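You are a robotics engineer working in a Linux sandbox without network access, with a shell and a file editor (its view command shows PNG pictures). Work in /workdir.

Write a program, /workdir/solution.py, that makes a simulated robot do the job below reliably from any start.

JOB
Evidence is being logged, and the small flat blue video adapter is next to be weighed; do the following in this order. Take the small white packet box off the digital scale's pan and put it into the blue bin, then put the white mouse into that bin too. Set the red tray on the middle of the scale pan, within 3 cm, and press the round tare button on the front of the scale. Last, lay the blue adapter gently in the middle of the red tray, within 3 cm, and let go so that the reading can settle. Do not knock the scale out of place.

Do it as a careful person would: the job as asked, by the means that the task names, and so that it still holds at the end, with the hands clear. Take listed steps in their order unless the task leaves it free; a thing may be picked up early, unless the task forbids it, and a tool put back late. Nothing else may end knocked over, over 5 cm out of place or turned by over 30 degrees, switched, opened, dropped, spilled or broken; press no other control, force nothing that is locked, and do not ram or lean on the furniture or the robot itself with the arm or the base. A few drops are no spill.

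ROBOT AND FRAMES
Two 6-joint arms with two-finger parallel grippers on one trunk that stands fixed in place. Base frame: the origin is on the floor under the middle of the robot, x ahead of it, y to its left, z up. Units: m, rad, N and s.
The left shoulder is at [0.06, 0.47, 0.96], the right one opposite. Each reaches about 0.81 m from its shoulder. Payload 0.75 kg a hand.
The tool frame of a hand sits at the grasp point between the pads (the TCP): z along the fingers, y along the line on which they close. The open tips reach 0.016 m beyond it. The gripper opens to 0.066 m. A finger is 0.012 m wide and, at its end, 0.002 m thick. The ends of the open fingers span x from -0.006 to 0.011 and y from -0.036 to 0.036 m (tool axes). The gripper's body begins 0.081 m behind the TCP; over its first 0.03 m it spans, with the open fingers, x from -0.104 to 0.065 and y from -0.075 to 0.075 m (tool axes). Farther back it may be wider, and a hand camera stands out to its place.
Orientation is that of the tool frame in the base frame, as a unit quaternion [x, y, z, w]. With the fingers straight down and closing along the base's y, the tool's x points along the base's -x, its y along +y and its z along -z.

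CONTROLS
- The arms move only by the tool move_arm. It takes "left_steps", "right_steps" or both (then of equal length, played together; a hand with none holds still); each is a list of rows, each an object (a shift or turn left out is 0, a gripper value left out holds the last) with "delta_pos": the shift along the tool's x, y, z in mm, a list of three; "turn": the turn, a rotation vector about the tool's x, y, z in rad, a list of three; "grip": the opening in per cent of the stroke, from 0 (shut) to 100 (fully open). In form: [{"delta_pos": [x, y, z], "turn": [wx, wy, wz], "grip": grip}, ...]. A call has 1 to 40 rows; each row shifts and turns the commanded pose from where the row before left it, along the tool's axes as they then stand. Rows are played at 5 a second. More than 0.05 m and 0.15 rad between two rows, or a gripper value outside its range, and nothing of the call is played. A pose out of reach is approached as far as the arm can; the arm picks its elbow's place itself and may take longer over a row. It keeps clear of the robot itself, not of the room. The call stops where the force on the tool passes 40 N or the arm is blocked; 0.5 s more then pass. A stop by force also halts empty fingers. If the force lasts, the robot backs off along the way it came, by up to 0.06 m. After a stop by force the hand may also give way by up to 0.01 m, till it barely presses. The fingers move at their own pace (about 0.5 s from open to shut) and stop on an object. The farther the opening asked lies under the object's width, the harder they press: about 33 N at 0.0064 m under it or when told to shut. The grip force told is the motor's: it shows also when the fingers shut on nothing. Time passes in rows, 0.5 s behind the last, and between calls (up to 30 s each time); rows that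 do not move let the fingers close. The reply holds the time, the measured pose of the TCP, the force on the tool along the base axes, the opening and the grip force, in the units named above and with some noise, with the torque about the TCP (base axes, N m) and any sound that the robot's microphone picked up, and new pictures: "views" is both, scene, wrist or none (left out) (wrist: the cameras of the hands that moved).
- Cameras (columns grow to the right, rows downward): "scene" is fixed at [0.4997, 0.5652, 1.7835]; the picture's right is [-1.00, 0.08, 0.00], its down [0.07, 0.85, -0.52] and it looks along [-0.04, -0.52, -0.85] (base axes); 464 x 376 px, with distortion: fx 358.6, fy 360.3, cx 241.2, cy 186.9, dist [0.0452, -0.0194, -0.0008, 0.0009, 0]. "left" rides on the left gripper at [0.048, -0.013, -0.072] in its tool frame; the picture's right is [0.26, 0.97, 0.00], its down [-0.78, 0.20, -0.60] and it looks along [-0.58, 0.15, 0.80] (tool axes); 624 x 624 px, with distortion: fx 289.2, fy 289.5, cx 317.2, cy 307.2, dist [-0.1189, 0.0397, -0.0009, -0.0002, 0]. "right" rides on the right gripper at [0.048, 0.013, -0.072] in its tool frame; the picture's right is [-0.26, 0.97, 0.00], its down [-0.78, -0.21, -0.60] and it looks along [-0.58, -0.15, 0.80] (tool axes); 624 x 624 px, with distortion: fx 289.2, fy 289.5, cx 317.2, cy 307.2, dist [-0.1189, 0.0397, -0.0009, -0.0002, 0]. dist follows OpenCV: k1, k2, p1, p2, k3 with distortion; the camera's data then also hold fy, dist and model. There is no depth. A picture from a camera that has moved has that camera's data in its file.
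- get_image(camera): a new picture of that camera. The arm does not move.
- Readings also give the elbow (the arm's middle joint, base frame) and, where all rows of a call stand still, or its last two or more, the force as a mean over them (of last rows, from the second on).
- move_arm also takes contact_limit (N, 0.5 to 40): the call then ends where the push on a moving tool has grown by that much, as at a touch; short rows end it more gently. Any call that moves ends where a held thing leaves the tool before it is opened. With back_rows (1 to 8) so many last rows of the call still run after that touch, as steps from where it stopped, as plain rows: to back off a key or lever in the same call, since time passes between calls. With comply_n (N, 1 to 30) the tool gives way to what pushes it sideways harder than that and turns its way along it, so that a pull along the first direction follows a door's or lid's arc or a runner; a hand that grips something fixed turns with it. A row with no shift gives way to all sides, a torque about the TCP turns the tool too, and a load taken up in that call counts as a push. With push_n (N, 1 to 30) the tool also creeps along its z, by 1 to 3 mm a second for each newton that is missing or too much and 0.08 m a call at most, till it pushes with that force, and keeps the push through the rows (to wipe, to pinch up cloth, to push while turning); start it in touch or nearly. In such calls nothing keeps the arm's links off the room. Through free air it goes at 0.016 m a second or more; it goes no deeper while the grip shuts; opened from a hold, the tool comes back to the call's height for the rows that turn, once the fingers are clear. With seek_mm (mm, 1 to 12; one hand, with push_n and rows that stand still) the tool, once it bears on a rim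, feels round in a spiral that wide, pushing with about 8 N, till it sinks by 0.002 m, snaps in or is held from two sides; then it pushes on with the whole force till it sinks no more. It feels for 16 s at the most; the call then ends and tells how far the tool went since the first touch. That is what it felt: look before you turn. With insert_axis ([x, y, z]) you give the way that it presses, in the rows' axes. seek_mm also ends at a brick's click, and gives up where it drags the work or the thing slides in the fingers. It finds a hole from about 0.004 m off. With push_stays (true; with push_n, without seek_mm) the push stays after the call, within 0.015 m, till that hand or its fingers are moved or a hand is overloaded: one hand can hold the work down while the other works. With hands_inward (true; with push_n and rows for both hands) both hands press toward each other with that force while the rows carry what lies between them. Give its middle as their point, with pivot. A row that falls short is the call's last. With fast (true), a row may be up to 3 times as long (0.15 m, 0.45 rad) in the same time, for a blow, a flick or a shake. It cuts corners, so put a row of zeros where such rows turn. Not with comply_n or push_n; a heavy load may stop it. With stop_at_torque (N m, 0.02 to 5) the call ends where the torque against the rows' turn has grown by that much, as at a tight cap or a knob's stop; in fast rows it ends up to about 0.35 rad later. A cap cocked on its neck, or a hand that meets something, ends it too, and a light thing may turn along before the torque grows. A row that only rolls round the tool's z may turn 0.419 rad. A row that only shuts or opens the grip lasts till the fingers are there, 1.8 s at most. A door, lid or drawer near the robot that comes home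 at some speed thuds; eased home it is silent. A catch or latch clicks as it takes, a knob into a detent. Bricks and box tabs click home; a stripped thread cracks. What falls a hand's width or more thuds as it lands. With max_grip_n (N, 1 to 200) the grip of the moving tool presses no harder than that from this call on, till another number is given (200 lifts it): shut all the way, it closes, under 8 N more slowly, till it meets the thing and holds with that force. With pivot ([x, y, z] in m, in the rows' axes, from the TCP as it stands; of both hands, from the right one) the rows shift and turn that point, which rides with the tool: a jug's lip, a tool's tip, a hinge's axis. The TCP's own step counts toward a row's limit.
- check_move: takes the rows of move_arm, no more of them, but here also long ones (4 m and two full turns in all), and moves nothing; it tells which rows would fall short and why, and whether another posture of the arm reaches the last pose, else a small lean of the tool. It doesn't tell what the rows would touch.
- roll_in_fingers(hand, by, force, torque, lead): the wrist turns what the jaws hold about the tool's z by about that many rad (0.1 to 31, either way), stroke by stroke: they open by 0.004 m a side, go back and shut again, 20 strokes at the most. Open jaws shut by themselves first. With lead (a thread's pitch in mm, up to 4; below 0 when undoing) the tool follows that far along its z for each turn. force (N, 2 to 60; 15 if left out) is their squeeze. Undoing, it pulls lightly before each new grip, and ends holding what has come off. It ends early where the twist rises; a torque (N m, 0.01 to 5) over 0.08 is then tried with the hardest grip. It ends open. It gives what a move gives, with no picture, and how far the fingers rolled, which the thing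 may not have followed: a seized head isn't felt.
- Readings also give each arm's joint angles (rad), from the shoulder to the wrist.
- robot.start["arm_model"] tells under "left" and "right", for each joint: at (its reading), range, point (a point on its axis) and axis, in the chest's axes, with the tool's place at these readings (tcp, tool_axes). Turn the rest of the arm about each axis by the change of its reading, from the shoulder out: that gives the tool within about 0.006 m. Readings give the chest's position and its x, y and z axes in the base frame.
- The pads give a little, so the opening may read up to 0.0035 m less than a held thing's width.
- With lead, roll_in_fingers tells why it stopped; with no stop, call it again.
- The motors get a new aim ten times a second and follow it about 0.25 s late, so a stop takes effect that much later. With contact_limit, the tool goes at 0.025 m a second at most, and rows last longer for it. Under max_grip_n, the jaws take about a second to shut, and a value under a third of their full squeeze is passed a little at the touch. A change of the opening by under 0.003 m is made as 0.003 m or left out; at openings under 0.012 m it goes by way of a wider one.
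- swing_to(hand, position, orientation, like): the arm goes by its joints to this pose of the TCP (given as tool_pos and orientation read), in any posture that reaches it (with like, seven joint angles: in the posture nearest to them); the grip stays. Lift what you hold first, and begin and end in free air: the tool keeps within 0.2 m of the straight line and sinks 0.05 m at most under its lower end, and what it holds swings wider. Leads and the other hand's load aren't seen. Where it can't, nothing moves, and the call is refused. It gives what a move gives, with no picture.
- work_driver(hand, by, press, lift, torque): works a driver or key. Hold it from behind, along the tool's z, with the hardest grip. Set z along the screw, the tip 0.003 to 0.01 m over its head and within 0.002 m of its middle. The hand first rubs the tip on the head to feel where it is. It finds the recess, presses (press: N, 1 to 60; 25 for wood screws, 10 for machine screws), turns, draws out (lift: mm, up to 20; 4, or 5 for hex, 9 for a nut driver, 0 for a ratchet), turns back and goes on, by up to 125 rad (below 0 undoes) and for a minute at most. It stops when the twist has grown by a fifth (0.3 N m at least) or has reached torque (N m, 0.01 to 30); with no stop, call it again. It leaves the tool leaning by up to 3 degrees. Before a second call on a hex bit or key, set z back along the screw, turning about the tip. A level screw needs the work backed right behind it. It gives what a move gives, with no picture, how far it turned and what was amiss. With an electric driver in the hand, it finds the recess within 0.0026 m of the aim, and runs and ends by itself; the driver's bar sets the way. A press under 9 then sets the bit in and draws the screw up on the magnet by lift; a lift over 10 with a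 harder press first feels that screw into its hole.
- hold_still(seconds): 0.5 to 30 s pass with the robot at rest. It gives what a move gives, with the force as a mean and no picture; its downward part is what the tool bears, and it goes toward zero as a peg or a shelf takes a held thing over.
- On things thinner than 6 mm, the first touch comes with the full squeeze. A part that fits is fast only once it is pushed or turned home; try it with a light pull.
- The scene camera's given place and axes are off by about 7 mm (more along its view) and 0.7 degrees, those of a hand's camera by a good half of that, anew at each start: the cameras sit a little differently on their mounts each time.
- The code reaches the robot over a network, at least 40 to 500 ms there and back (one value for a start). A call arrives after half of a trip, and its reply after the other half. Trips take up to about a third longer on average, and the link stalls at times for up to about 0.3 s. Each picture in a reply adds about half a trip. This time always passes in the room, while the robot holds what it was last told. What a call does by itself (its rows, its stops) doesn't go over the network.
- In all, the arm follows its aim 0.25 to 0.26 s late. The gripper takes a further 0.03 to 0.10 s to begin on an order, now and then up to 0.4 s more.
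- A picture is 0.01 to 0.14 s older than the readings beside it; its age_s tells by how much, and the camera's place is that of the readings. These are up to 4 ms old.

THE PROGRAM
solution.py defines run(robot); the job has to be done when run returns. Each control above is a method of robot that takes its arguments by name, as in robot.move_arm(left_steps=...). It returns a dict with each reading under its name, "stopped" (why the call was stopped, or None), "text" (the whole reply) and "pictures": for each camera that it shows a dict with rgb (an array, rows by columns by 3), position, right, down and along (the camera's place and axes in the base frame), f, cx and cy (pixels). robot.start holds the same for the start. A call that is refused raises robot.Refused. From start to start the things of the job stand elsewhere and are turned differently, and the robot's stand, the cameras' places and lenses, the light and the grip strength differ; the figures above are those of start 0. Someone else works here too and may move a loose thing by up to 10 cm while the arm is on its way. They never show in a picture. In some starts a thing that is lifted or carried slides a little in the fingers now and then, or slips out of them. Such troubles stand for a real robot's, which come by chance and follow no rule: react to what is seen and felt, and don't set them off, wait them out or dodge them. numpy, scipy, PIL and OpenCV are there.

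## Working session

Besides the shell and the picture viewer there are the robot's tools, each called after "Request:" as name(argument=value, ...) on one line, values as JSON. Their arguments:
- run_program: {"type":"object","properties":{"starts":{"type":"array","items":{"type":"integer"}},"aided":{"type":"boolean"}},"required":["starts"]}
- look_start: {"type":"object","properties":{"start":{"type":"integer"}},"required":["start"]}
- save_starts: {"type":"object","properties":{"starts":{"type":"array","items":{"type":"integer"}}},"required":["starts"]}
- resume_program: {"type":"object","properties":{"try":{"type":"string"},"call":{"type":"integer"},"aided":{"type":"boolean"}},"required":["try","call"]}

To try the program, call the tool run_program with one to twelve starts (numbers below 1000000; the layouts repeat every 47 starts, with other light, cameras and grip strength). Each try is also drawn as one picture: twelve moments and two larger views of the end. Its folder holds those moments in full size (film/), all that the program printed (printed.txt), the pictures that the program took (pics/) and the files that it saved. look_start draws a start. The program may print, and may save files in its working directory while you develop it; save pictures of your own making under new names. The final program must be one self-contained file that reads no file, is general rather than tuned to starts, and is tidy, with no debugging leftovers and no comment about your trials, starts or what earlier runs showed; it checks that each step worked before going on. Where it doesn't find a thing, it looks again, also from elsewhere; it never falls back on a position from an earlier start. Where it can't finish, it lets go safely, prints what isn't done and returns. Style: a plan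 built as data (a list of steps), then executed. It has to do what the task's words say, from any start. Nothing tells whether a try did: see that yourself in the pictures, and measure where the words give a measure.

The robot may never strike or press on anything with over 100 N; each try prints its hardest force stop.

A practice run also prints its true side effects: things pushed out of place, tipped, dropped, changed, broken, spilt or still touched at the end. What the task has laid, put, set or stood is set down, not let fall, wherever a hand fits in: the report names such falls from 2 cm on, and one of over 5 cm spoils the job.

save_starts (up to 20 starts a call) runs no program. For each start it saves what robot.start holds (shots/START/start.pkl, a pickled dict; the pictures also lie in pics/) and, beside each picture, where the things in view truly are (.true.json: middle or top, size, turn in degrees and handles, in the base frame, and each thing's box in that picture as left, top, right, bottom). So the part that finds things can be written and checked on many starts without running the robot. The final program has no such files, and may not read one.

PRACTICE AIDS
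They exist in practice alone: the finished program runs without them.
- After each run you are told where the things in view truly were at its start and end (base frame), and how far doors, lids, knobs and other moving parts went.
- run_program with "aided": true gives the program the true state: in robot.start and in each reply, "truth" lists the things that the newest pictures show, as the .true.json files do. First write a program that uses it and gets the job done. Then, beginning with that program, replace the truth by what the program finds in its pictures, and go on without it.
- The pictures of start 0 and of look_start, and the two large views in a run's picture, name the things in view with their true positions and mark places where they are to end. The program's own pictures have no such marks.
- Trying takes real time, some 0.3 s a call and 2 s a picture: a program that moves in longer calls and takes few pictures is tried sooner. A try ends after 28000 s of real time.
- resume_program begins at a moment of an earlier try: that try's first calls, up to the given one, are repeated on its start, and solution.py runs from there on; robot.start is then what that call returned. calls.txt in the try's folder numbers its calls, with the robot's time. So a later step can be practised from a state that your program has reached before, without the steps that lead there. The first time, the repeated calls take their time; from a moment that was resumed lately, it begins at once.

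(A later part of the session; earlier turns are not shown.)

View /workdir/dev/m1.png

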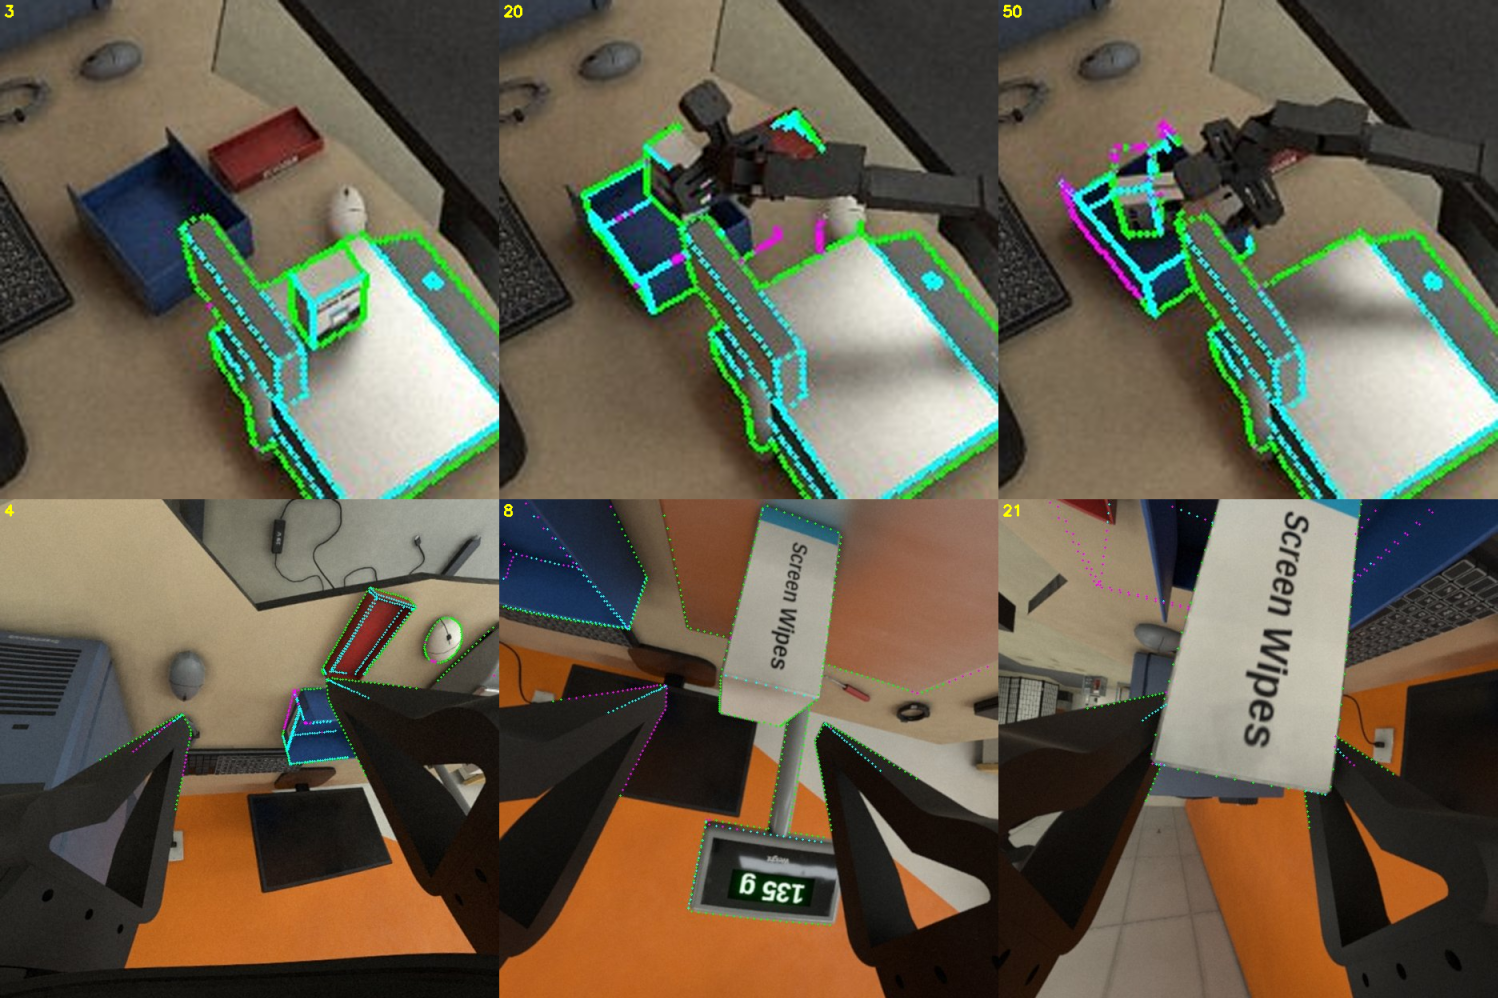

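```bash
cd /workdir; ls; ls dev dev/src runs; wc -l dev/src/*.py; cat dev/build.sh
```

```text
dev
pics
runs
shots
solution.py
start0
dev:
ana.py
ana2.py
build.sh
cams.py
cams_005_start5.pkl
cams_005_start8.pkl
debug.py
e1.py
e2.py
fake.py
fit0.py
g.pkl
geo.py
grip.py
jerr.py
kin.py
lg.sh
m1.png
m2.png
mont.py
old
sol.py
src
t1.py
t2.py
t3.py
t4.py
t5.py
t6.py
t7.py
t8.py
t9.py
table.py
u1.py
u2.py
u3.py
u4.py
w1.py
w2.py
w3.py
w4.py
x_fric.py
x_ik.py
xlib.py

dev/src:
a_geometry.py
b_things.py
c_arms.py
d_pictures.py
e_estimate.py
f_search.py
g_planning.py
h_motion.py
i_cell.py
j_steps.py

runs:
004_start0
005_start13
005_start5
005_start8
006_start1
007_start1
007_start2
007_start3
007_start4
008_start4
009_start1
009_start2
010_start0
010_start2
010_start23
010_start31
010_start45
010_start7
  149 dev/src/a_geometry.py
   70 dev/src/b_things.py
  101 dev/src/c_arms.py
  122 dev/src/d_pictures.py
  165 dev/src/e_estimate.py
   89 dev/src/f_search.py
  195 dev/src/g_planning.py
  172 dev/src/h_motion.py
  175 dev/src/i_cell.py
  238 dev/src/j_steps.py
 1476 total
#!/bin/bash
cd /workdir/dev; cat src/*.py > sol.py
if [ "$1" = final ]; then cp sol.py ../solution.py; elif [ "$1" = dev ]; then cat sol.py debug.py > ../solution.py; fi
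```

```bash
cd /workdir/dev/src; cat a_geometry.py b_things.py c_arms.py
```

```text
"""Clear the scale, tare it with the red tray on it, and lay the blue adapter in the tray.

The things are found by matching the edges of their models in the pictures. The same matches tell
where the hands truly are, so each grasp and each setting down is aimed by what was last seen.
"""
import contextlib
import copy
import itertools
from collections import Counter
from dataclasses import dataclass

import cv2
import numpy as np
from scipy.spatial import ConvexHull
from scipy.spatial.transform import Rotation

UP = np.array([0.0, 0.0, 1.0])
DEGREE = np.pi / 180
RANDOM = np.random.default_rng(0)


# ---------------------------------------------------------------- geometry

def turn(vector):
    """Rotation matrices for rotation vectors of any leading shape."""
    vector = np.asarray(vector, float)
    return Rotation.from_rotvec(vector.reshape(-1, 3)).as_matrix().reshape(vector.shape[:-1] + (3, 3))


def about(axis, angle):
    return turn(np.asarray(angle, float)[..., None] * np.eye(3)[axis])


def rotvec(matrix):
    return Rotation.from_matrix(matrix.reshape(-1, 3, 3)).as_rotvec().reshape(matrix.shape[:-1])


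def frame(position=(0, 0, 0), rotation=np.eye(3)):
    """Homogeneous poses; positions and rotations broadcast against each other."""
    position = np.asarray(position, float)
    pose = np.zeros(np.broadcast_shapes(position.shape[:-1], rotation.shape[:-2]) + (4, 4))
    pose[..., :3, :3], pose[..., :3, 3], pose[..., 3, 3] = rotation, position, 1
    return pose


def inv(pose):
    return np.linalg.inv(pose)


def apply(pose, points):
    return np.asarray(points, float) @ np.swapaxes(pose[..., :3, :3], -1, -2) + pose[..., None, :3, 3]


def shift(pose, way):
    return frame(pose[..., :3, 3] + way, pose[..., :3, :3])


def nudge(pose, twist):
    """The pose shifted by twist[:3] and turned about its own origin by twist[3:], in base axes."""
    return frame(pose[..., :3, 3] + twist[..., :3], turn(twist[..., 3:]) @ pose[..., :3, :3])


def gap(pose, goal):
    """The twist that nudges a pose onto the goal."""
    rotation = goal[..., :3, :3] @ np.swapaxes(pose[..., :3, :3], -1, -2)
    return np.concatenate([goal[..., :3, 3] - pose[..., :3, 3], rotvec(rotation)], -1)


def length(vectors):
    return np.linalg.norm(vectors, axis=-1)


def near(pose, other, distance, angle):
    twist = gap(pose, other)
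    return length(twist[:3]) < distance and length(twist[3:]) < angle


def unit(vectors):
    return vectors / (length(vectors)[..., None] + 1e-12)


def block(x, y, z):
    return np.array(list(itertools.product(x, y, z)), float)


def ring(radius, count):
    angle = (np.arange(count) + 0.5) * 2 * np.pi / count
    return radius * np.c_[np.cos(angle), np.sin(angle), np.zeros(count)]


class Shape:
    """A body of convex parts, with points along its edges to be matched in pictures.

    The parts have the named colour, the plain parts have none that is of use.
    """

    def __init__(self, parts=(), colour=None, plain_parts=(), step=0.005, lowest_edge=-1.0):
        self.colour = colour
        self.tinted_parts = np.array([True] * len(parts) + [False] * len(plain_parts))
        self.corners = np.vstack([*parts, *plain_parts])
        self.low, self.high = self.corners.min(0), self.corners.max(0)
        self.middle = (self.low + self.high) / 2
        self.planes, edges = [], []
        for part, tinted in zip([*parts, *plain_parts], self.tinted_parts):
            hull = ConvexHull(part)
            self.planes.append(np.unique(hull.equations.round(7), axis=0))
            for face, neighbours in enumerate(hull.neighbors):
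                for corner, other in enumerate(neighbours):
                    flatness = hull.equations[face, :3] @ hull.equations[other, :3]
                    if other < face or flatness > 0.9999:
                        continue
                    start, end = part[np.delete(hull.simplices[face], corner)]
                    count = max(1, round(length(end - start) / step))
                    edges += [(point, unit(end - start), flatness < 0.6, tinted)
                              for point in start + np.outer((np.arange(count) + 0.5) / count, end - start)
                              if point[2] > lowest_edge]
        self.points, self.tangents, self.creases, self.tinted = map(np.array, zip(*edges))

    def hits(self, pose, targets, shrink=0.0, reach=1.0):
        """For each part, which sight lines from the origin to the targets pass through it."""
        origin = inv(pose)[:3, 3]
        lines = (targets @ pose[:3, :3]).T
        hits = []
        for planes in self.planes:
            slope = planes[:, :3] @ lines + 1e-12
            crossing = -(planes[:, :3] @ origin + planes[:, 3] + shrink)[:, None] / slope
            hits.append(np.where(slope < 0, crossing, 0).max(0) < np.where(slope > 0, crossing, reach).min(0))
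        return np.array(hits)

    def distance(self, pose, points, limit=0.08):
        """Distance of points from the body, up to the limit; a little low beside corners, negative inside."""
        local = apply(inv(pose), points)
        close = (np.abs(local - self.middle) < (self.high - self.low) / 2 + limit).all(-1)
        flat, apart = local[close].T.astype(np.float32), np.full(close.shape, limit)
        apart[close] = np.min([(planes[:, :3] @ flat + planes[:, 3:]).max(0, initial=-1)
                               for planes in map(np.float32, self.planes)], axis=0)
        return apart

    def edges(self, pose):
        """Edge points seen from the origin, the way out across each, and which are outline, and coloured."""
        points = apply(pose, self.points)
        across = unit(np.cross(points, self.tangents @ pose[:3, :3].T))
        alike = self.tinted_parts[:, None] | ~self.tinted
        left, right = ((self.hits(pose, points + side * 2e-5 * across, reach=9.0) & alike).any(0) for side in (-1, 1))
        outline = left != right
        across[right & outline] *= -1
        keep = outline | self.creases
        keep[keep] = ~self.hits(pose, points[keep], shrink=0.0003).any(0)
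        return points[keep], across[keep], outline[keep], (outline & self.tinted)[keep]


# ---------------------------------------------------------------- the things of the job
# Each thing has its origin on the surface under it; the scale's lies under the middle of its pan.

DESK_TOP = 0.84
PAN_HALF, PAN_TOP = np.array([0.113, 0.159]), 0.105
BIN_HALF, BIN_HEIGHT, BIN_FLOOR, BIN_WALL = np.array([0.085, 0.105]), 0.09, 0.004, 0.003
TRAY_HALF, TRAY_HEIGHT, TRAY_FLOOR, TRAY_WALL = np.array([0.08, 0.04]), 0.025, 0.006, 0.004
BUTTON = frame([-0.164, -0.06, 0.066], about(1, -np.arcsin(0.51)))
DISPLAY = frame([0.13, 0.0, 0.372])


def open_box(half, height, floor, wall, front_height):
    (a, b), c = half, half - wall
    return [block((-a, -c[0]), (-b, b), (0, height)), block((c[0], a), (-b, b), (0, height)),
            block((-c[0], c[0]), (c[1], b), (0, height)), block((-c[0], c[0]), (-b, -c[1]), (0, front_height)),
            block((-c[0], c[0]), (-c[1], c[1]), (0, floor))]


def scale_parts():
    profile = [(-0.201, 0.011), (-0.201, 0.04), (-0.118, 0.088), (0.13, 0.088), (0.13, 0.011)]
    return [np.array([(x, y, z) for x, z in profile for y in (-0.1475, 0.1475)]),
            block((-0.1, 0.05), (-0.08, 0.08), (0, 0.011)),
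            block((-PAN_HALF[0], PAN_HALF[0]), (-PAN_HALF[1], PAN_HALF[1]), (PAN_TOP - 0.006, PAN_TOP - 0.001)),
            np.vstack([ring(0.0125, 12) + (0.144, 0, z) for z in (0.05, 0.322)]),
            block((0.13, 0.158), (-0.0895, 0.0895), (0.3215, 0.422)),
            apply(BUTTON, np.vstack([ring(0.01, 12) + z * UP for z in (-0.003, 0.001)]))]


def mouse_dome():
    points = [(0.0307 * np.sin(a) * u * (1 - 0.075 * np.cos(a)), 0.0528 * np.cos(a) - 0.0007,
               max(0.0, 0.0074 + 0.029 * np.sin(a) * v))
              for a in np.linspace(0, np.pi, 11) for u, v, _ in ring(1, 14)]
    return np.unique(np.round(points, 6), axis=0)


def adapter_body():
    return np.vstack([block((-a, a), (-b, b), heights) for a, b, heights in (
        (0.02, 0.017, (0.003, 0.013)), (0.017, 0.02, (0.003, 0.013)), (0.017, 0.017, (0, 0.016)))])


SHAPES = {
    "scale": Shape(plain_parts=scale_parts(), step=0.008),
    "bin": Shape(open_box(BIN_HALF, BIN_HEIGHT, BIN_FLOOR, BIN_WALL, 0.048), "blue", step=0.007),
    "tray": Shape(open_box(TRAY_HALF, TRAY_HEIGHT, TRAY_FLOOR, TRAY_WALL, TRAY_HEIGHT), "red"),
    "box": Shape(plain_parts=[block((-0.0375, 0.0375), (-0.025, 0.025), (0, 0.11))]),
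    "mouse": Shape([mouse_dome()], "white", step=0.005),
    "adapter": Shape([adapter_body()], "blue", [block((-0.011, 0.011), (-0.032, -0.02), (0.005, 0.011))], 0.003),
}

# What things can be set on: its height over the owner's origin and its half size.
SURFACES = {"scale": (PAN_TOP, PAN_HALF), "bin": (BIN_FLOOR, BIN_HALF - BIN_WALL),
            "tray": (TRAY_FLOOR, TRAY_HALF - TRAY_WALL)}

# The ways a thing can rest, if more than upright, and the turns to try when looking for it.
RESTS = {"box": [np.eye(3), about(1, np.pi / 2), about(0, np.pi / 2)]}
TURNS = {"scale": 0.7, "tray": np.pi / 2, "box": np.pi / 2}


def resting(name, rotation, spot):
    """The pose of a thing so turned that has its middle over the spot and its lowest point level with it."""
    shape = SHAPES[name]
    offset = rotation @ shape.middle
    offset[..., 2] = (rotation[..., 2, :] @ shape.corners.T).min(-1)
    return frame(spot - offset, rotation)


def middle(name, pose):
    return pose[..., :3, :3] @ SHAPES[name].middle + pose[..., :3, 3]


# ---------------------------------------------------------------- the arms

SHOULDERS = {"left": np.array([0.06, 0.47, 0.96]), "right": np.array([0.06, -0.47, 0.96])}
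UPPER_ARM, FOREARM, HAND = 0.3059, 0.3, 0.1997
REACH = 0.597
FULL_OPENING, TIP = 0.066, 0.016
DOWN = np.diag([-1.0, 1.0, -1.0])


def other_side(side):
    return "left" if side == "right" else "right"


def elbow_of(side, joints):
    return SHOULDERS[side] + (about(2, joints[..., 0]) @ about(1, joints[..., 1]))[..., 2] * UPPER_ARM


def wrist_of(tool):
    return tool[..., :3, 3] - HAND * tool[..., :3, 2]


def tool_of(side, joints):
    swing, lift, bend, twist, flex, roll = np.moveaxis(joints, -1, 0)
    forearm = about(2, swing) @ about(1, lift + bend)
    hand = forearm @ about(2, twist) @ about(1, flex) @ about(2, roll)
    return frame(elbow_of(side, joints) + forearm[..., 2] * FOREARM + hand[..., 2] * HAND, hand)


def joints_of(side, tool):
    """Joint angles, elbow up, for a pose of the tool."""
    x, y, z = np.moveaxis(wrist_of(tool) - SHOULDERS[side], -1, 0)
    bend = np.arccos(np.clip((x * x + y * y + z * z - UPPER_ARM ** 2 - FOREARM ** 2) / (2 * UPPER_ARM * FOREARM), -1, 1))
    swing = np.arctan2(y, x)
    lift = np.arctan2(np.hypot(x, y), z) - np.arctan2(FOREARM * np.sin(bend), UPPER_ARM + FOREARM * np.cos(bend))
    hand = about(1, -lift - bend) @ about(2, -swing) @ tool[..., :3, :3]
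    return np.stack([swing, lift, bend, np.arctan2(hand[..., 1, 2], hand[..., 0, 2]),
                     np.arccos(np.clip(hand[..., 2, 2], -1, 1)), np.arctan2(hand[..., 2, 1], -hand[..., 2, 0])], -1)


def overreach(side, tool):
    return length(wrist_of(tool) - SHOULDERS[side]) - REACH


def within_reach(side, tool, stretch=0.0):
    """The pose, drawn level towards the shoulder if the arm is too short for it."""
    arm = wrist_of(tool) - SHOULDERS[side]
    level = arm * (1, 1, 0)
    excess = length(level) - np.sqrt(np.maximum((REACH + stretch) ** 2 - arm[..., 2] ** 2, 0.01))
    return shift(tool, -np.maximum(excess, 0)[..., None] * unit(level))


def pointing(heading, tilt):
    """The tool tilted from straight down towards the heading, with its camera on the underside."""
    return about(2, heading) @ about(1, -np.asarray(tilt)) @ DOWN


def wedge(*sections):
    return np.array([(x * half, y, z) for half, inner, outer, z in sections for x in (-1, 1) for y in (inner, outer)])


FINGER = Shape([wedge((0.0051, 0.0009, 0.0028, 0.017), (0.0167, 0.0033, 0.018, -0.03))], "dark",
               [wedge((0.0167, 0.0033, 0.018, -0.03), (0.022, 0.003, 0.03, -0.045), (0.028, 0.003, 0.03, -0.08))],
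               step=0.002, lowest_edge=-0.025)


def finger_places(opening):
    return [frame([0, side * opening / 2, 0], about(2, np.pi * (side < 0))) for side in (-1, 1)]


def rods(*ends):
    """Balls (x, y, z, radius) strung between pairs of end balls."""
    return np.vstack([np.linspace(start, end, 1 + int(np.ceil(length(np.subtract(start, end)) / (start[3] + end[3]))))
                      for start, end in ends])


FINGER_BALLS = rods(*(pair for x in (-1, 1) for pair in (
    ((0.004 * x, 0.002, 0.0135, 0.0025), (0.011 * x, 0.011, -0.03, 0.007)),
    ((0.013 * x, 0.017, -0.047, 0.012), (0.017 * x, 0.016, -0.07, 0.013)))))
BODY_BALLS = rods(((0.024, -0.063, -0.093, 0.013), (0.024, 0.063, -0.093, 0.013)),
                  ((-0.024, -0.063, -0.093, 0.013), (-0.024, 0.063, -0.093, 0.013)),
                  ((0, -0.056, -0.103, 0.022), (0, 0.056, -0.103, 0.022)),
                  ((0.053, -0.014, -0.082, 0.016), (0.053, 0.014, -0.082, 0.016)),
                  ((-0.07, 0, -0.12, 0.032), (-0.098, 0, -0.122, 0.034)),
                  ((0, 0, -0.135, 0.048), (0, 0, -0.21, 0.048)))


def hand_balls(opening):
    """Balls that fill the hand, in the tool frame: the fingers first, then the body."""
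    finger = FINGER_BALLS + (0, opening / 2, 0, 0)
    return np.vstack([finger, finger * (1, -1, 1, 1), BODY_BALLS])


def arm_balls(side, tool, opening):
    """Balls that fill the whole arm, in the base frame."""
    hand = hand_balls(opening)
    wrist, elbow, shoulder = (np.append(point, 0.04) for point in (
        wrist_of(tool), elbow_of(side, joints_of(side, tool)), SHOULDERS[side]))
    return np.vstack([np.c_[apply(tool, hand[:, :3]), hand[:, 3] + 0.008],
                      np.linspace(wrist, elbow, 8), np.linspace(elbow, shoulder, 8)])
```

```bash
cd /workdir/dev/src; cat d_pictures.py e_estimate.py f_search.py
```

```text
# ---------------------------------------------------------------- pictures
# Poses and points are in the camera's frame here.

class Picture:
    """A picture with its lens, and the colour channels in which the things stand out."""

    def __init__(self, camera, data):
        self.camera = camera
        self.rgb = data["rgb"]
        self.size = np.array(self.rgb.shape[1::-1])
        self.focal = np.array([data["f"], data.get("fy", data["f"])])
        self.centre = np.array([data["cx"], data["cy"]])
        self.lens = np.array(data.get("dist", np.zeros(5)))
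        axes = Rotation.from_matrix(np.column_stack([data["right"], data["down"], data["along"]]))
        self.pose = frame(data["position"], axes.as_matrix())
        image = cv2.GaussianBlur(self.rgb.astype(np.float32), (0, 0), 0.9)
        red, green, blue = cv2.split(image)
        total = red + green + blue + 30
        self.channels = {
            None: np.sqrt(image / 255),
            "red": np.clip(np.minimum(red + blue - 2 * green, red - blue) / total / 0.3, 0, 1.3),
            "blue": np.clip(np.minimum(blue - red, 1.6 * (blue - green)) / total / 0.25, 0, 1.3),
            "white": 1.5 * np.log(image.min(2) + 20),
            "dark": -np.log(image.max(2) + 20),
        }
        self.edge_maps = {}

    def project(self, points):
        """Pixels of points; those out of view come to lie far outside the picture."""
        depth = np.maximum(points[..., 2], 1e-6)
        x, y = np.clip(points[..., 0] / depth, -3, 3), np.clip(points[..., 1] / depth, -3, 3)
        k1, k2, p1, p2 = self.lens[:4]
        square = np.minimum(x * x + y * y, 3)
        radial = 1 + square * (k1 + k2 * square)
        bent = np.stack([x * radial + 2 * p1 * x * y + p2 * (square + 2 * x * x),
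                         y * radial + 2 * p2 * x * y + p1 * (square + 2 * y * y)], -1)
        return bent * self.focal + self.centre

    def inside(self, pixels, margin=4):
        return ((pixels > margin) & (pixels < self.size - 1 - margin)).all(-1)

    def sample(self, colour, pixels):
        """A channel's values at a table of pixels."""
        return cv2.remap(self.channels[colour], pixels.astype(np.float32), None, cv2.INTER_LINEAR,
                         borderMode=cv2.BORDER_REPLICATE)

    def edge_map(self, colour, shrink):
        """For 16 directions, how near each pixel of the shrunk picture lies to an edge that faces that way."""
        if (colour, shrink) not in self.edge_maps:
            image = cv2.resize(self.channels[colour], None, fx=1 / shrink, fy=1 / shrink, interpolation=cv2.INTER_AREA)
            dx, dy = (np.atleast_3d(cv2.Sobel(image, -1, *order)) / 8 for order in ((1, 0), (0, 1)))
            maps = []
            for cos, sin in ring(1, 16)[:, :2].astype(np.float32):
                across, along = dx * cos + dy * sin, length(dy * cos - dx * sin)
                fall = np.maximum((-across[..., 0] if colour else length(across)) - 1.5 * along, 0)
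                strength = cv2.dilate(fall / (fall + (0.05 if colour else 0.012)), np.ones((3, 3)))
                maps.append(np.pad(cv2.GaussianBlur(strength, (0, 0), 1.0), 1))
            self.edge_maps[colour, shrink] = np.array(maps)
        return self.edge_maps[colour, shrink]


class Edges:
    """The edges of one body that a camera should see, and the edges that the picture has near them."""

    def __init__(self, picture, shape, pose, others=(), balls=np.zeros((0, 4))):
        self.picture, self.shape = picture, shape
        points, across, outline, coloured = shape.edges(pose)
        keep = picture.inside(picture.project(points))
        for other, place in others:
            keep[keep] = ~other.hits(place, points[keep], shrink=-0.002 if other is FINGER else 0.0005).any(0)
        depth = unit(points) @ balls[:, :3].T
        keep &= ~((length(balls[:, :3]) ** 2 - depth ** 2 < balls[:, 3] ** 2) & (depth > 0)
                  & (depth < length(points)[:, None])).any(1)
        self.seen_share = (outline & keep).sum() / max(1, outline.sum())
        self.points, across, self.outline, self.coloured = points[keep], across[keep], outline[keep], coloured[keep]
        self.local = apply(inv(pose), self.points)
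        self.pixels = picture.project(self.points)
        along = picture.project(self.points + 1e-4 * np.cross(unit(self.points), across)) - self.pixels
        self.normals = unit(along[:, ::-1] * (1, -1))
        self.normals *= np.sign(self.advance(self.points + 1e-4 * across))[:, None]
        slopes = np.stack([self.advance(self.points + step) for step in 1e-6 * np.eye(3)], 1) / 1e-6
        self.by_twist = np.c_[slopes, np.cross(self.points - pose[:3, 3], slopes)]

    def advance(self, points):
        """How far across its edge each point has moved in the picture."""
        return ((self.picture.project(points) - self.pixels) * self.normals).sum(-1)

    def rough_match(self, poses, shrink):
        """For each of many poses near its own, how well a shrunk picture bears out the body's edges."""
        every = 1 + len(self.local) // 90
        pixels = self.picture.project(apply(poses, self.local[::every]))
        normals, coloured = self.normals[::every], self.coloured[::every]
        direction = np.floor(np.arctan2(normals[:, 1], normals[:, 0]) * 8 / np.pi).astype(int) % 16
        strength = np.zeros(pixels.shape[:2])
        for colour, chosen in ((self.shape.colour, coloured), (None, ~coloured)):
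            maps = self.picture.edge_map(colour, shrink)
            index = np.clip((pixels[:, chosen] + 0.5) / shrink + 1, 0, np.array(maps.shape[:0:-1]) - 1).astype(int)
            strength[:, chosen] = maps[direction[chosen], index[..., 1], index[..., 0]]
        weights = np.where(self.outline[::every], 1.0, 0.4)
        return strength @ weights / weights.sum()

    def search(self, radius):
        """Note the picture's edges within so many pixels across each expected one."""
        steps = np.arange(-radius - 1.5, radius + 1.6, 0.5)
        self.offsets = steps[2:-2]
        lines = self.pixels[:, None] + steps[:, None] * self.normals[:, None]
        profile = self.picture.sample(None, lines)
        change = length(profile[:, 2:] - profile[:, :-2]) / 0.02
        if self.shape.colour:
            profile = self.picture.sample(self.shape.colour, lines)
            change = np.where(self.coloured[:, None], (profile[:, :-2] - profile[:, 2:]) / 0.06, 0.7 * change)
        inner = np.maximum(change[:, 1:-1], 0)
        self.strength = ((inner >= change[:, 2:]) & (inner > change[:, :-2])) * inner ** 2 / (inner ** 2 + 1)

    def pull(self, pose, width):
        """For each point of the body at this pose: its way to the edges near it, and their strength."""
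        apart = self.offsets - self.advance(apply(pose, self.local))[:, None]
        weights = self.strength * np.exp(-0.5 * (apart / width) ** 2)
        total = weights.sum(1)
        return (weights * apart).sum(1) / (total + 1e-9), total


# ---------------------------------------------------------------- where everything is

def spreads(shifts, turns):
    return np.r_[np.broadcast_to(shifts, 3), np.broadcast_to(turns, 3) * DEGREE]


# The unknowns, six numbers each, and how far off they may be at first. Each arm has offsets in its
# joints, a camera that sits off its place, and a sway that changes as its posture does.
SWAY = spreads(0.003, 0.5)
UNKNOWNS = {
    "scene": spreads(0.007, 0.7),
    **{(side, "joints"): np.array([1.3, 1.3, 1.3, 2.5, 2.5, 2.5]) * DEGREE for side in SHOULDERS},
    **{(side, "mount"): spreads((0.0025, 0.0025, 0.004), 0.4) for side in SHOULDERS},
    **{(side, "sway"): SWAY for side in SHOULDERS},
    **{name: spreads(0.01, 1) for name in SHAPES},
}
SLOTS = {key: slice(6 * index, 6 * index + 6) for index, key in enumerate(UNKNOWNS)}


class Estimate:
    """The poses of the things, hands and cameras, with their errors as one Gaussian."""

    def __init__(self):
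        self.spread = np.diag(np.concatenate(list(UNKNOWNS.values())) ** 2)
        self.errors = np.zeros(len(self.spread))
        self.anchors, self.holders = {}, {}
        self.joints, self.openings, self.mounts = {}, {}, {}

    def drift(self, key, kept, noise):
        """Keep so much of an unknown's value, and add noise to it."""
        slot, factors = SLOTS[key], np.ones(len(self.errors))
        factors[slot] = kept
        self.errors = self.errors * factors
        self.spread = self.spread * np.outer(factors, factors)
        self.spread[slot, slot] += np.diag(noise ** 2)

    def read_arm(self, side, tool):
        joints = joints_of(side, tool)
        kept = np.exp(-length(joints - self.joints.get(side, joints)) / 1.5)
        self.drift((side, "sway"), kept, SWAY * np.sqrt(1 - kept ** 2))
        self.joints[side] = joints

    def put(self, name, pose, spread, holder=None):
        """Start afresh with a thing at this pose; the spread of a held thing is in the tool's axes."""
        self.anchors[name] = inv(self.tool(holder)) @ pose if holder else pose
        self.holders[name] = holder
        self.drift(name, 0.0, spread)

    def lose(self, name):
        self.anchors.pop(name, None)
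        self.holders.pop(name, None)

    def held_by(self, side):
        return next((name for name, holder in self.holders.items() if holder == side), None)

    def error(self, key, errors=None):
        return (self.errors if errors is None else errors)[..., SLOTS[key]]

    def tool(self, side, errors=None):
        joints = self.joints[side] + self.error((side, "joints"), errors)
        return nudge(tool_of(side, joints), self.error((side, "sway"), errors))

    def joints_for(self, side, tool):
        """What the joints read when the tool truly has this pose."""
        return joints_of(side, nudge(tool, -self.error((side, "sway")))) - self.error((side, "joints"))

    def pose(self, name, errors=None):
        pose = nudge(self.anchors[name], self.error(name, errors))
        return self.tool(self.holders[name], errors) @ pose if self.holders[name] else pose

    def camera(self, picture, errors=None):
        side = picture.camera
        if side == "scene":
            return nudge(picture.pose, self.error("scene", errors))
        return self.tool(side, errors) @ nudge(self.mounts[side], self.error((side, "mount"), errors))

    def surfaces(self, name):
        """The surfaces besides the desk on which the thing could be, as (owner, pose, half size)."""
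        return [(owner, self.pose(owner) @ frame(height * UP), half) for owner, (height, half) in SURFACES.items()
                if owner in self.anchors and not self.holders[owner]
                and list(SHAPES).index(owner) < list(SHAPES).index(name)]

    def ground(self, name, points):
        """The height at which the thing would rest over each point."""
        heights = np.full(len(points), DESK_TOP)
        for _, pose, half in self.surfaces(name):
            over = (np.abs(apply(inv(pose), points)[:, :2]) < half).all(1)
            heights[over] = np.maximum(heights[over], pose[2, 3])
        return heights


class View:
    """One picture set against an estimate, which it improves."""

    def __init__(self, picture, estimate):
        self.picture, self.estimate = picture, copy.deepcopy(estimate)
        self.support, self.seen_share = {}, {}
        balls = np.vstack([arm_balls(side, estimate.tool(side), estimate.openings[side])
                           for side in SHOULDERS if side != picture.camera])
        self.balls = np.c_[apply(inv(estimate.camera(picture)), balls[:, :3]), balls[:, 3]]

    def bodies(self, errors=None):
        """Each known thing, and the fingers before the camera, as (shape, pose in the camera's frame)."""
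        estimate, side = self.estimate, self.picture.camera
        to_camera = inv(estimate.camera(self.picture, errors))
        bodies = {name: (SHAPES[name], to_camera @ estimate.pose(name, errors)) for name in estimate.anchors}
        if side != "scene":
            tool = to_camera @ estimate.tool(side, errors)
            bodies.update({index: (FINGER, tool @ place)
                           for index, place in enumerate(finger_places(estimate.openings[side]))})
        return bodies

    def edges(self, names, errors=None):
        bodies = self.bodies(errors)
        edges = {name: Edges(self.picture, *bodies[name], [bodies[key] for key in bodies if key != name], self.balls)
                 for name in names}
        self.seen_share.update({name: edges[name].seen_share for name in names})
        return {name: edges[name] for name in names if edges[name].outline.sum() >= 8}

    def guesses(self, names):
        """The likeliest few of many random values of the errors, as starting points for a fit."""
        estimate, edges = self.estimate, self.edges(names)
        draws = RANDOM.normal(size=(4000, len(estimate.errors))) * RANDOM.uniform(0.3, 1.5, (4000, 1))
        errors = estimate.errors + draws @ np.linalg.cholesky(estimate.spread).T
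        bodies = self.bodies(errors)
        scores = sum(len(edges[name].local) ** 0.5 * edges[name].rough_match(bodies[name][1], 3) for name in edges)
        return list(errors[np.argsort(-scores)[:3]]) if edges else []

    def fit(self, names, errors=None):
        """Draw the estimate onto the picture's edges, from coarse to fine, and note each body's support."""
        estimate = self.estimate
        errors = estimate.errors if errors is None else errors
        information = prior = inv(estimate.spread)
        edges = {}
        for stage in ((7, 6, 5, 4, 3), (3, 2.5, 2, 1.5), (1.5, 1.2, 1, 1)):
            edges = self.edges(names, errors)
            varied = self.bodies(errors + np.vstack([0 * errors, 1e-6 * np.eye(len(errors))]))
            slopes, scales = {}, {}
            for name in edges:
                poses = varied[name][1]
                slopes[name] = edges[name].by_twist @ gap(poses[0], poses[1:]).T / 1e-6
                doubt = np.sqrt(((slopes[name] @ estimate.spread) * slopes[name]).sum(1).mean())
                size = length(edges[name].pixels.std(0))
                scales[name] = np.clip(min(doubt, size / 4) / 7, 0.25, 1.5)
                edges[name].search(int(3 * max(1.0, stage[0] * scales[name])) + 1)
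            for width in stage:
                bodies, information, pull = self.bodies(errors), prior, prior @ (estimate.errors - errors)
                for name in edges:
                    own_width = max(1.0, width * scales[name])
                    way, total = edges[name].pull(bodies[name][1], own_width)
                    weights = total / (total + 0.15) / (3 * own_width) ** 2
                    information = information + slopes[name].T @ (slopes[name] * weights[:, None])
                    pull = pull + slopes[name].T @ (weights * way)
                errors = errors + 1.4 * np.linalg.solve(information, pull)
        bodies = self.bodies(errors)
        for name, found in edges.items():
            total = found.pull(bodies[name][1], 1.5)[1]
            self.support[name] = np.minimum(total[found.outline] / 0.4, 1).mean()
        self.merit = sum(self.support[name] * found.outline.sum() for name, found in edges.items())
        self.strain = (errors - estimate.errors) @ prior @ (errors - estimate.errors)
        estimate.errors, estimate.spread = errors, inv(information)
        self.found_edges = edges
        return self


# ---------------------------------------------------------------- finding things

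WORK_AREA = (np.array([0.2, -0.75]), np.array([0.85, 0.75]))
SUPPORTED = 0.62


def likely_spots(view, name, rest, around, radius):
    """Spots on the desk or a surface over which the thing's middle may be, with the picture's cell of each."""
    picture, estimate, shape = view.picture, view.estimate, SHAPES[name]
    camera = estimate.camera(picture)
    distance = length(camera[:3, 3] - (around if radius < 1 else (0.5, camera[1, 3] / 2, DESK_TOP)))
    size = length(shape.high[:2] - shape.low[:2]) / 2 * picture.focal[0] / distance
    shrink = int(np.clip(size / 14, 1, 4))
    grid = block(*(np.arange(-0.1 * side, 1.1 * side, 2 * shrink) for side in picture.size), [1])
    rays = np.c_[(grid[:, :2] - picture.centre) / picture.focal, grid[:, 2]] @ camera[:3, :3].T
    half_height = np.ptp(shape.corners @ rest[2]) / 2
    spots, cells = [], []
    for level, height in enumerate([DESK_TOP] + [pose[2, 3] for _, pose, _ in estimate.surfaces(name)]):
        span = (height + half_height - camera[2, 3]) / np.minimum(rays[:, 2], -1e-6)
        points = camera[:3, 3] + rays * span[:, None] - half_height * UP
        keep = (span > 0) & ((points[:, :2] > WORK_AREA[0]) & (points[:, :2] < WORK_AREA[1])).all(1)
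        keep &= (length((points - around)[:, :2]) < radius) & (np.abs(estimate.ground(name, points) - height) < 1e-6)
        if shape.colour and keep.any():
            extent = np.sort(shape.high[:2] - shape.low[:2])
            probes = np.vstack([ring(0.28 * extent[0], 6), ring(0.8 * extent[1], 8)]) + half_height * UP
            pixels = picture.project(apply(inv(camera), points[keep][None] + probes[:, None]))
            values = np.hstack([picture.sample(shape.colour, chunk)
                                for chunk in np.array_split(pixels, 1 + keep.sum() // 30000, axis=1)])
            keep[keep] = np.sort(values[:6], axis=0)[-3] - np.sort(values[6:], axis=0)[2] > 0.35
        spots.append(points[keep])
        cells.append(np.floor(grid[keep, :2] / 70) @ (1, 100) + 10000 * level)
    return np.vstack(spots), np.concatenate(cells), size, shrink


def rough_poses(view, name, around, radius, rests):
    """The few poses of the thing that match the picture best, out of a grid of spots and turns."""
    shape, to_camera = SHAPES[name], inv(view.estimate.camera(view.picture))
    others = [body for key, body in view.bodies().items() if key != name]
    ranked = []
    for rest in rests:
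        spots, cells, size, shrink = likely_spots(view, name, rest, around, radius)
        span = TURNS.get(name, np.pi)
        rotations = about(2, np.linspace(-span, span, 4 * int(span * max(size / shrink, 9) / 7 + 1), endpoint=False))
        for cell, rotation in itertools.product(np.unique(cells), rotations @ rest):
            poses = resting(name, rotation, spots[cells == cell])
            edges = Edges(view.picture, shape, to_camera @ resting(name, rotation, spots[cells == cell].mean(0)))
            if edges.seen_share > 0.3:
                scores = edges.rough_match(to_camera @ poses, shrink)
                ranked.append((scores.max() * edges.seen_share ** 0.3, poses[scores.argmax()]))
    rescored = []
    for score, pose in sorted(ranked, key=lambda entry: -entry[0])[:40]:
        edges = Edges(view.picture, shape, to_camera @ pose, others, view.balls)
        if edges.seen_share > 0.3:
            rescored.append((edges.rough_match(to_camera @ pose[None], shrink)[0] * edges.seen_share ** 0.3, pose))
    chosen = []
    for _, pose in sorted(rescored, key=lambda entry: -entry[0]):
        if not any(near(pose, other, 0.015, 25 * DEGREE) for other in chosen):
            chosen.append(pose)
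    return chosen[:6]


def looks_white(view, name):
    """Whether the thing is without hue and lighter than the desk, which a grey one is not."""
    edges = view.found_edges[name]
    pixels = edges.pixels[edges.outline]
    inner, outer = (np.log(view.picture.sample(None, (pixels.mean(0) + (pixels - pixels.mean(0)) * factor)[None])[0] ** 2
                           + 0.01) for factor in (0.55, 1.5))
    (red, green, blue), around = np.percentile(inner, 70, axis=0), np.median(outer[:, 1])
    if view.estimate.pose(name)[2, 3] > DESK_TOP + 0.004:
        return red - blue > -0.8
    return -0.13 < red - blue < 0.3 and 0.15 < green - around < 0.9


def search(view, name, around, radius, rests):
    """The thing's pose where the picture shows it clearly, and how well it is borne out."""
    best, best_score = None, 0.0
    for pose in rough_poses(view, name, around, radius, rests):
        trial = View(view.picture, view.estimate)
        trial.estimate.put(name, pose, spreads((0.012, 0.012, 0.0005), (0.5, 0.5, 10)))
        trial.fit([name])
        support, share = trial.support.get(name, 0.0), trial.seen_share[name]
        if support < SUPPORTED or share < 0.35 or (SHAPES[name].colour == "white" and not looks_white(trial, name)):
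            continue
        score = support * share ** 0.2
        if score > best_score:
            best, best_score = trial.estimate.pose(name), score
    return best, best_score
```

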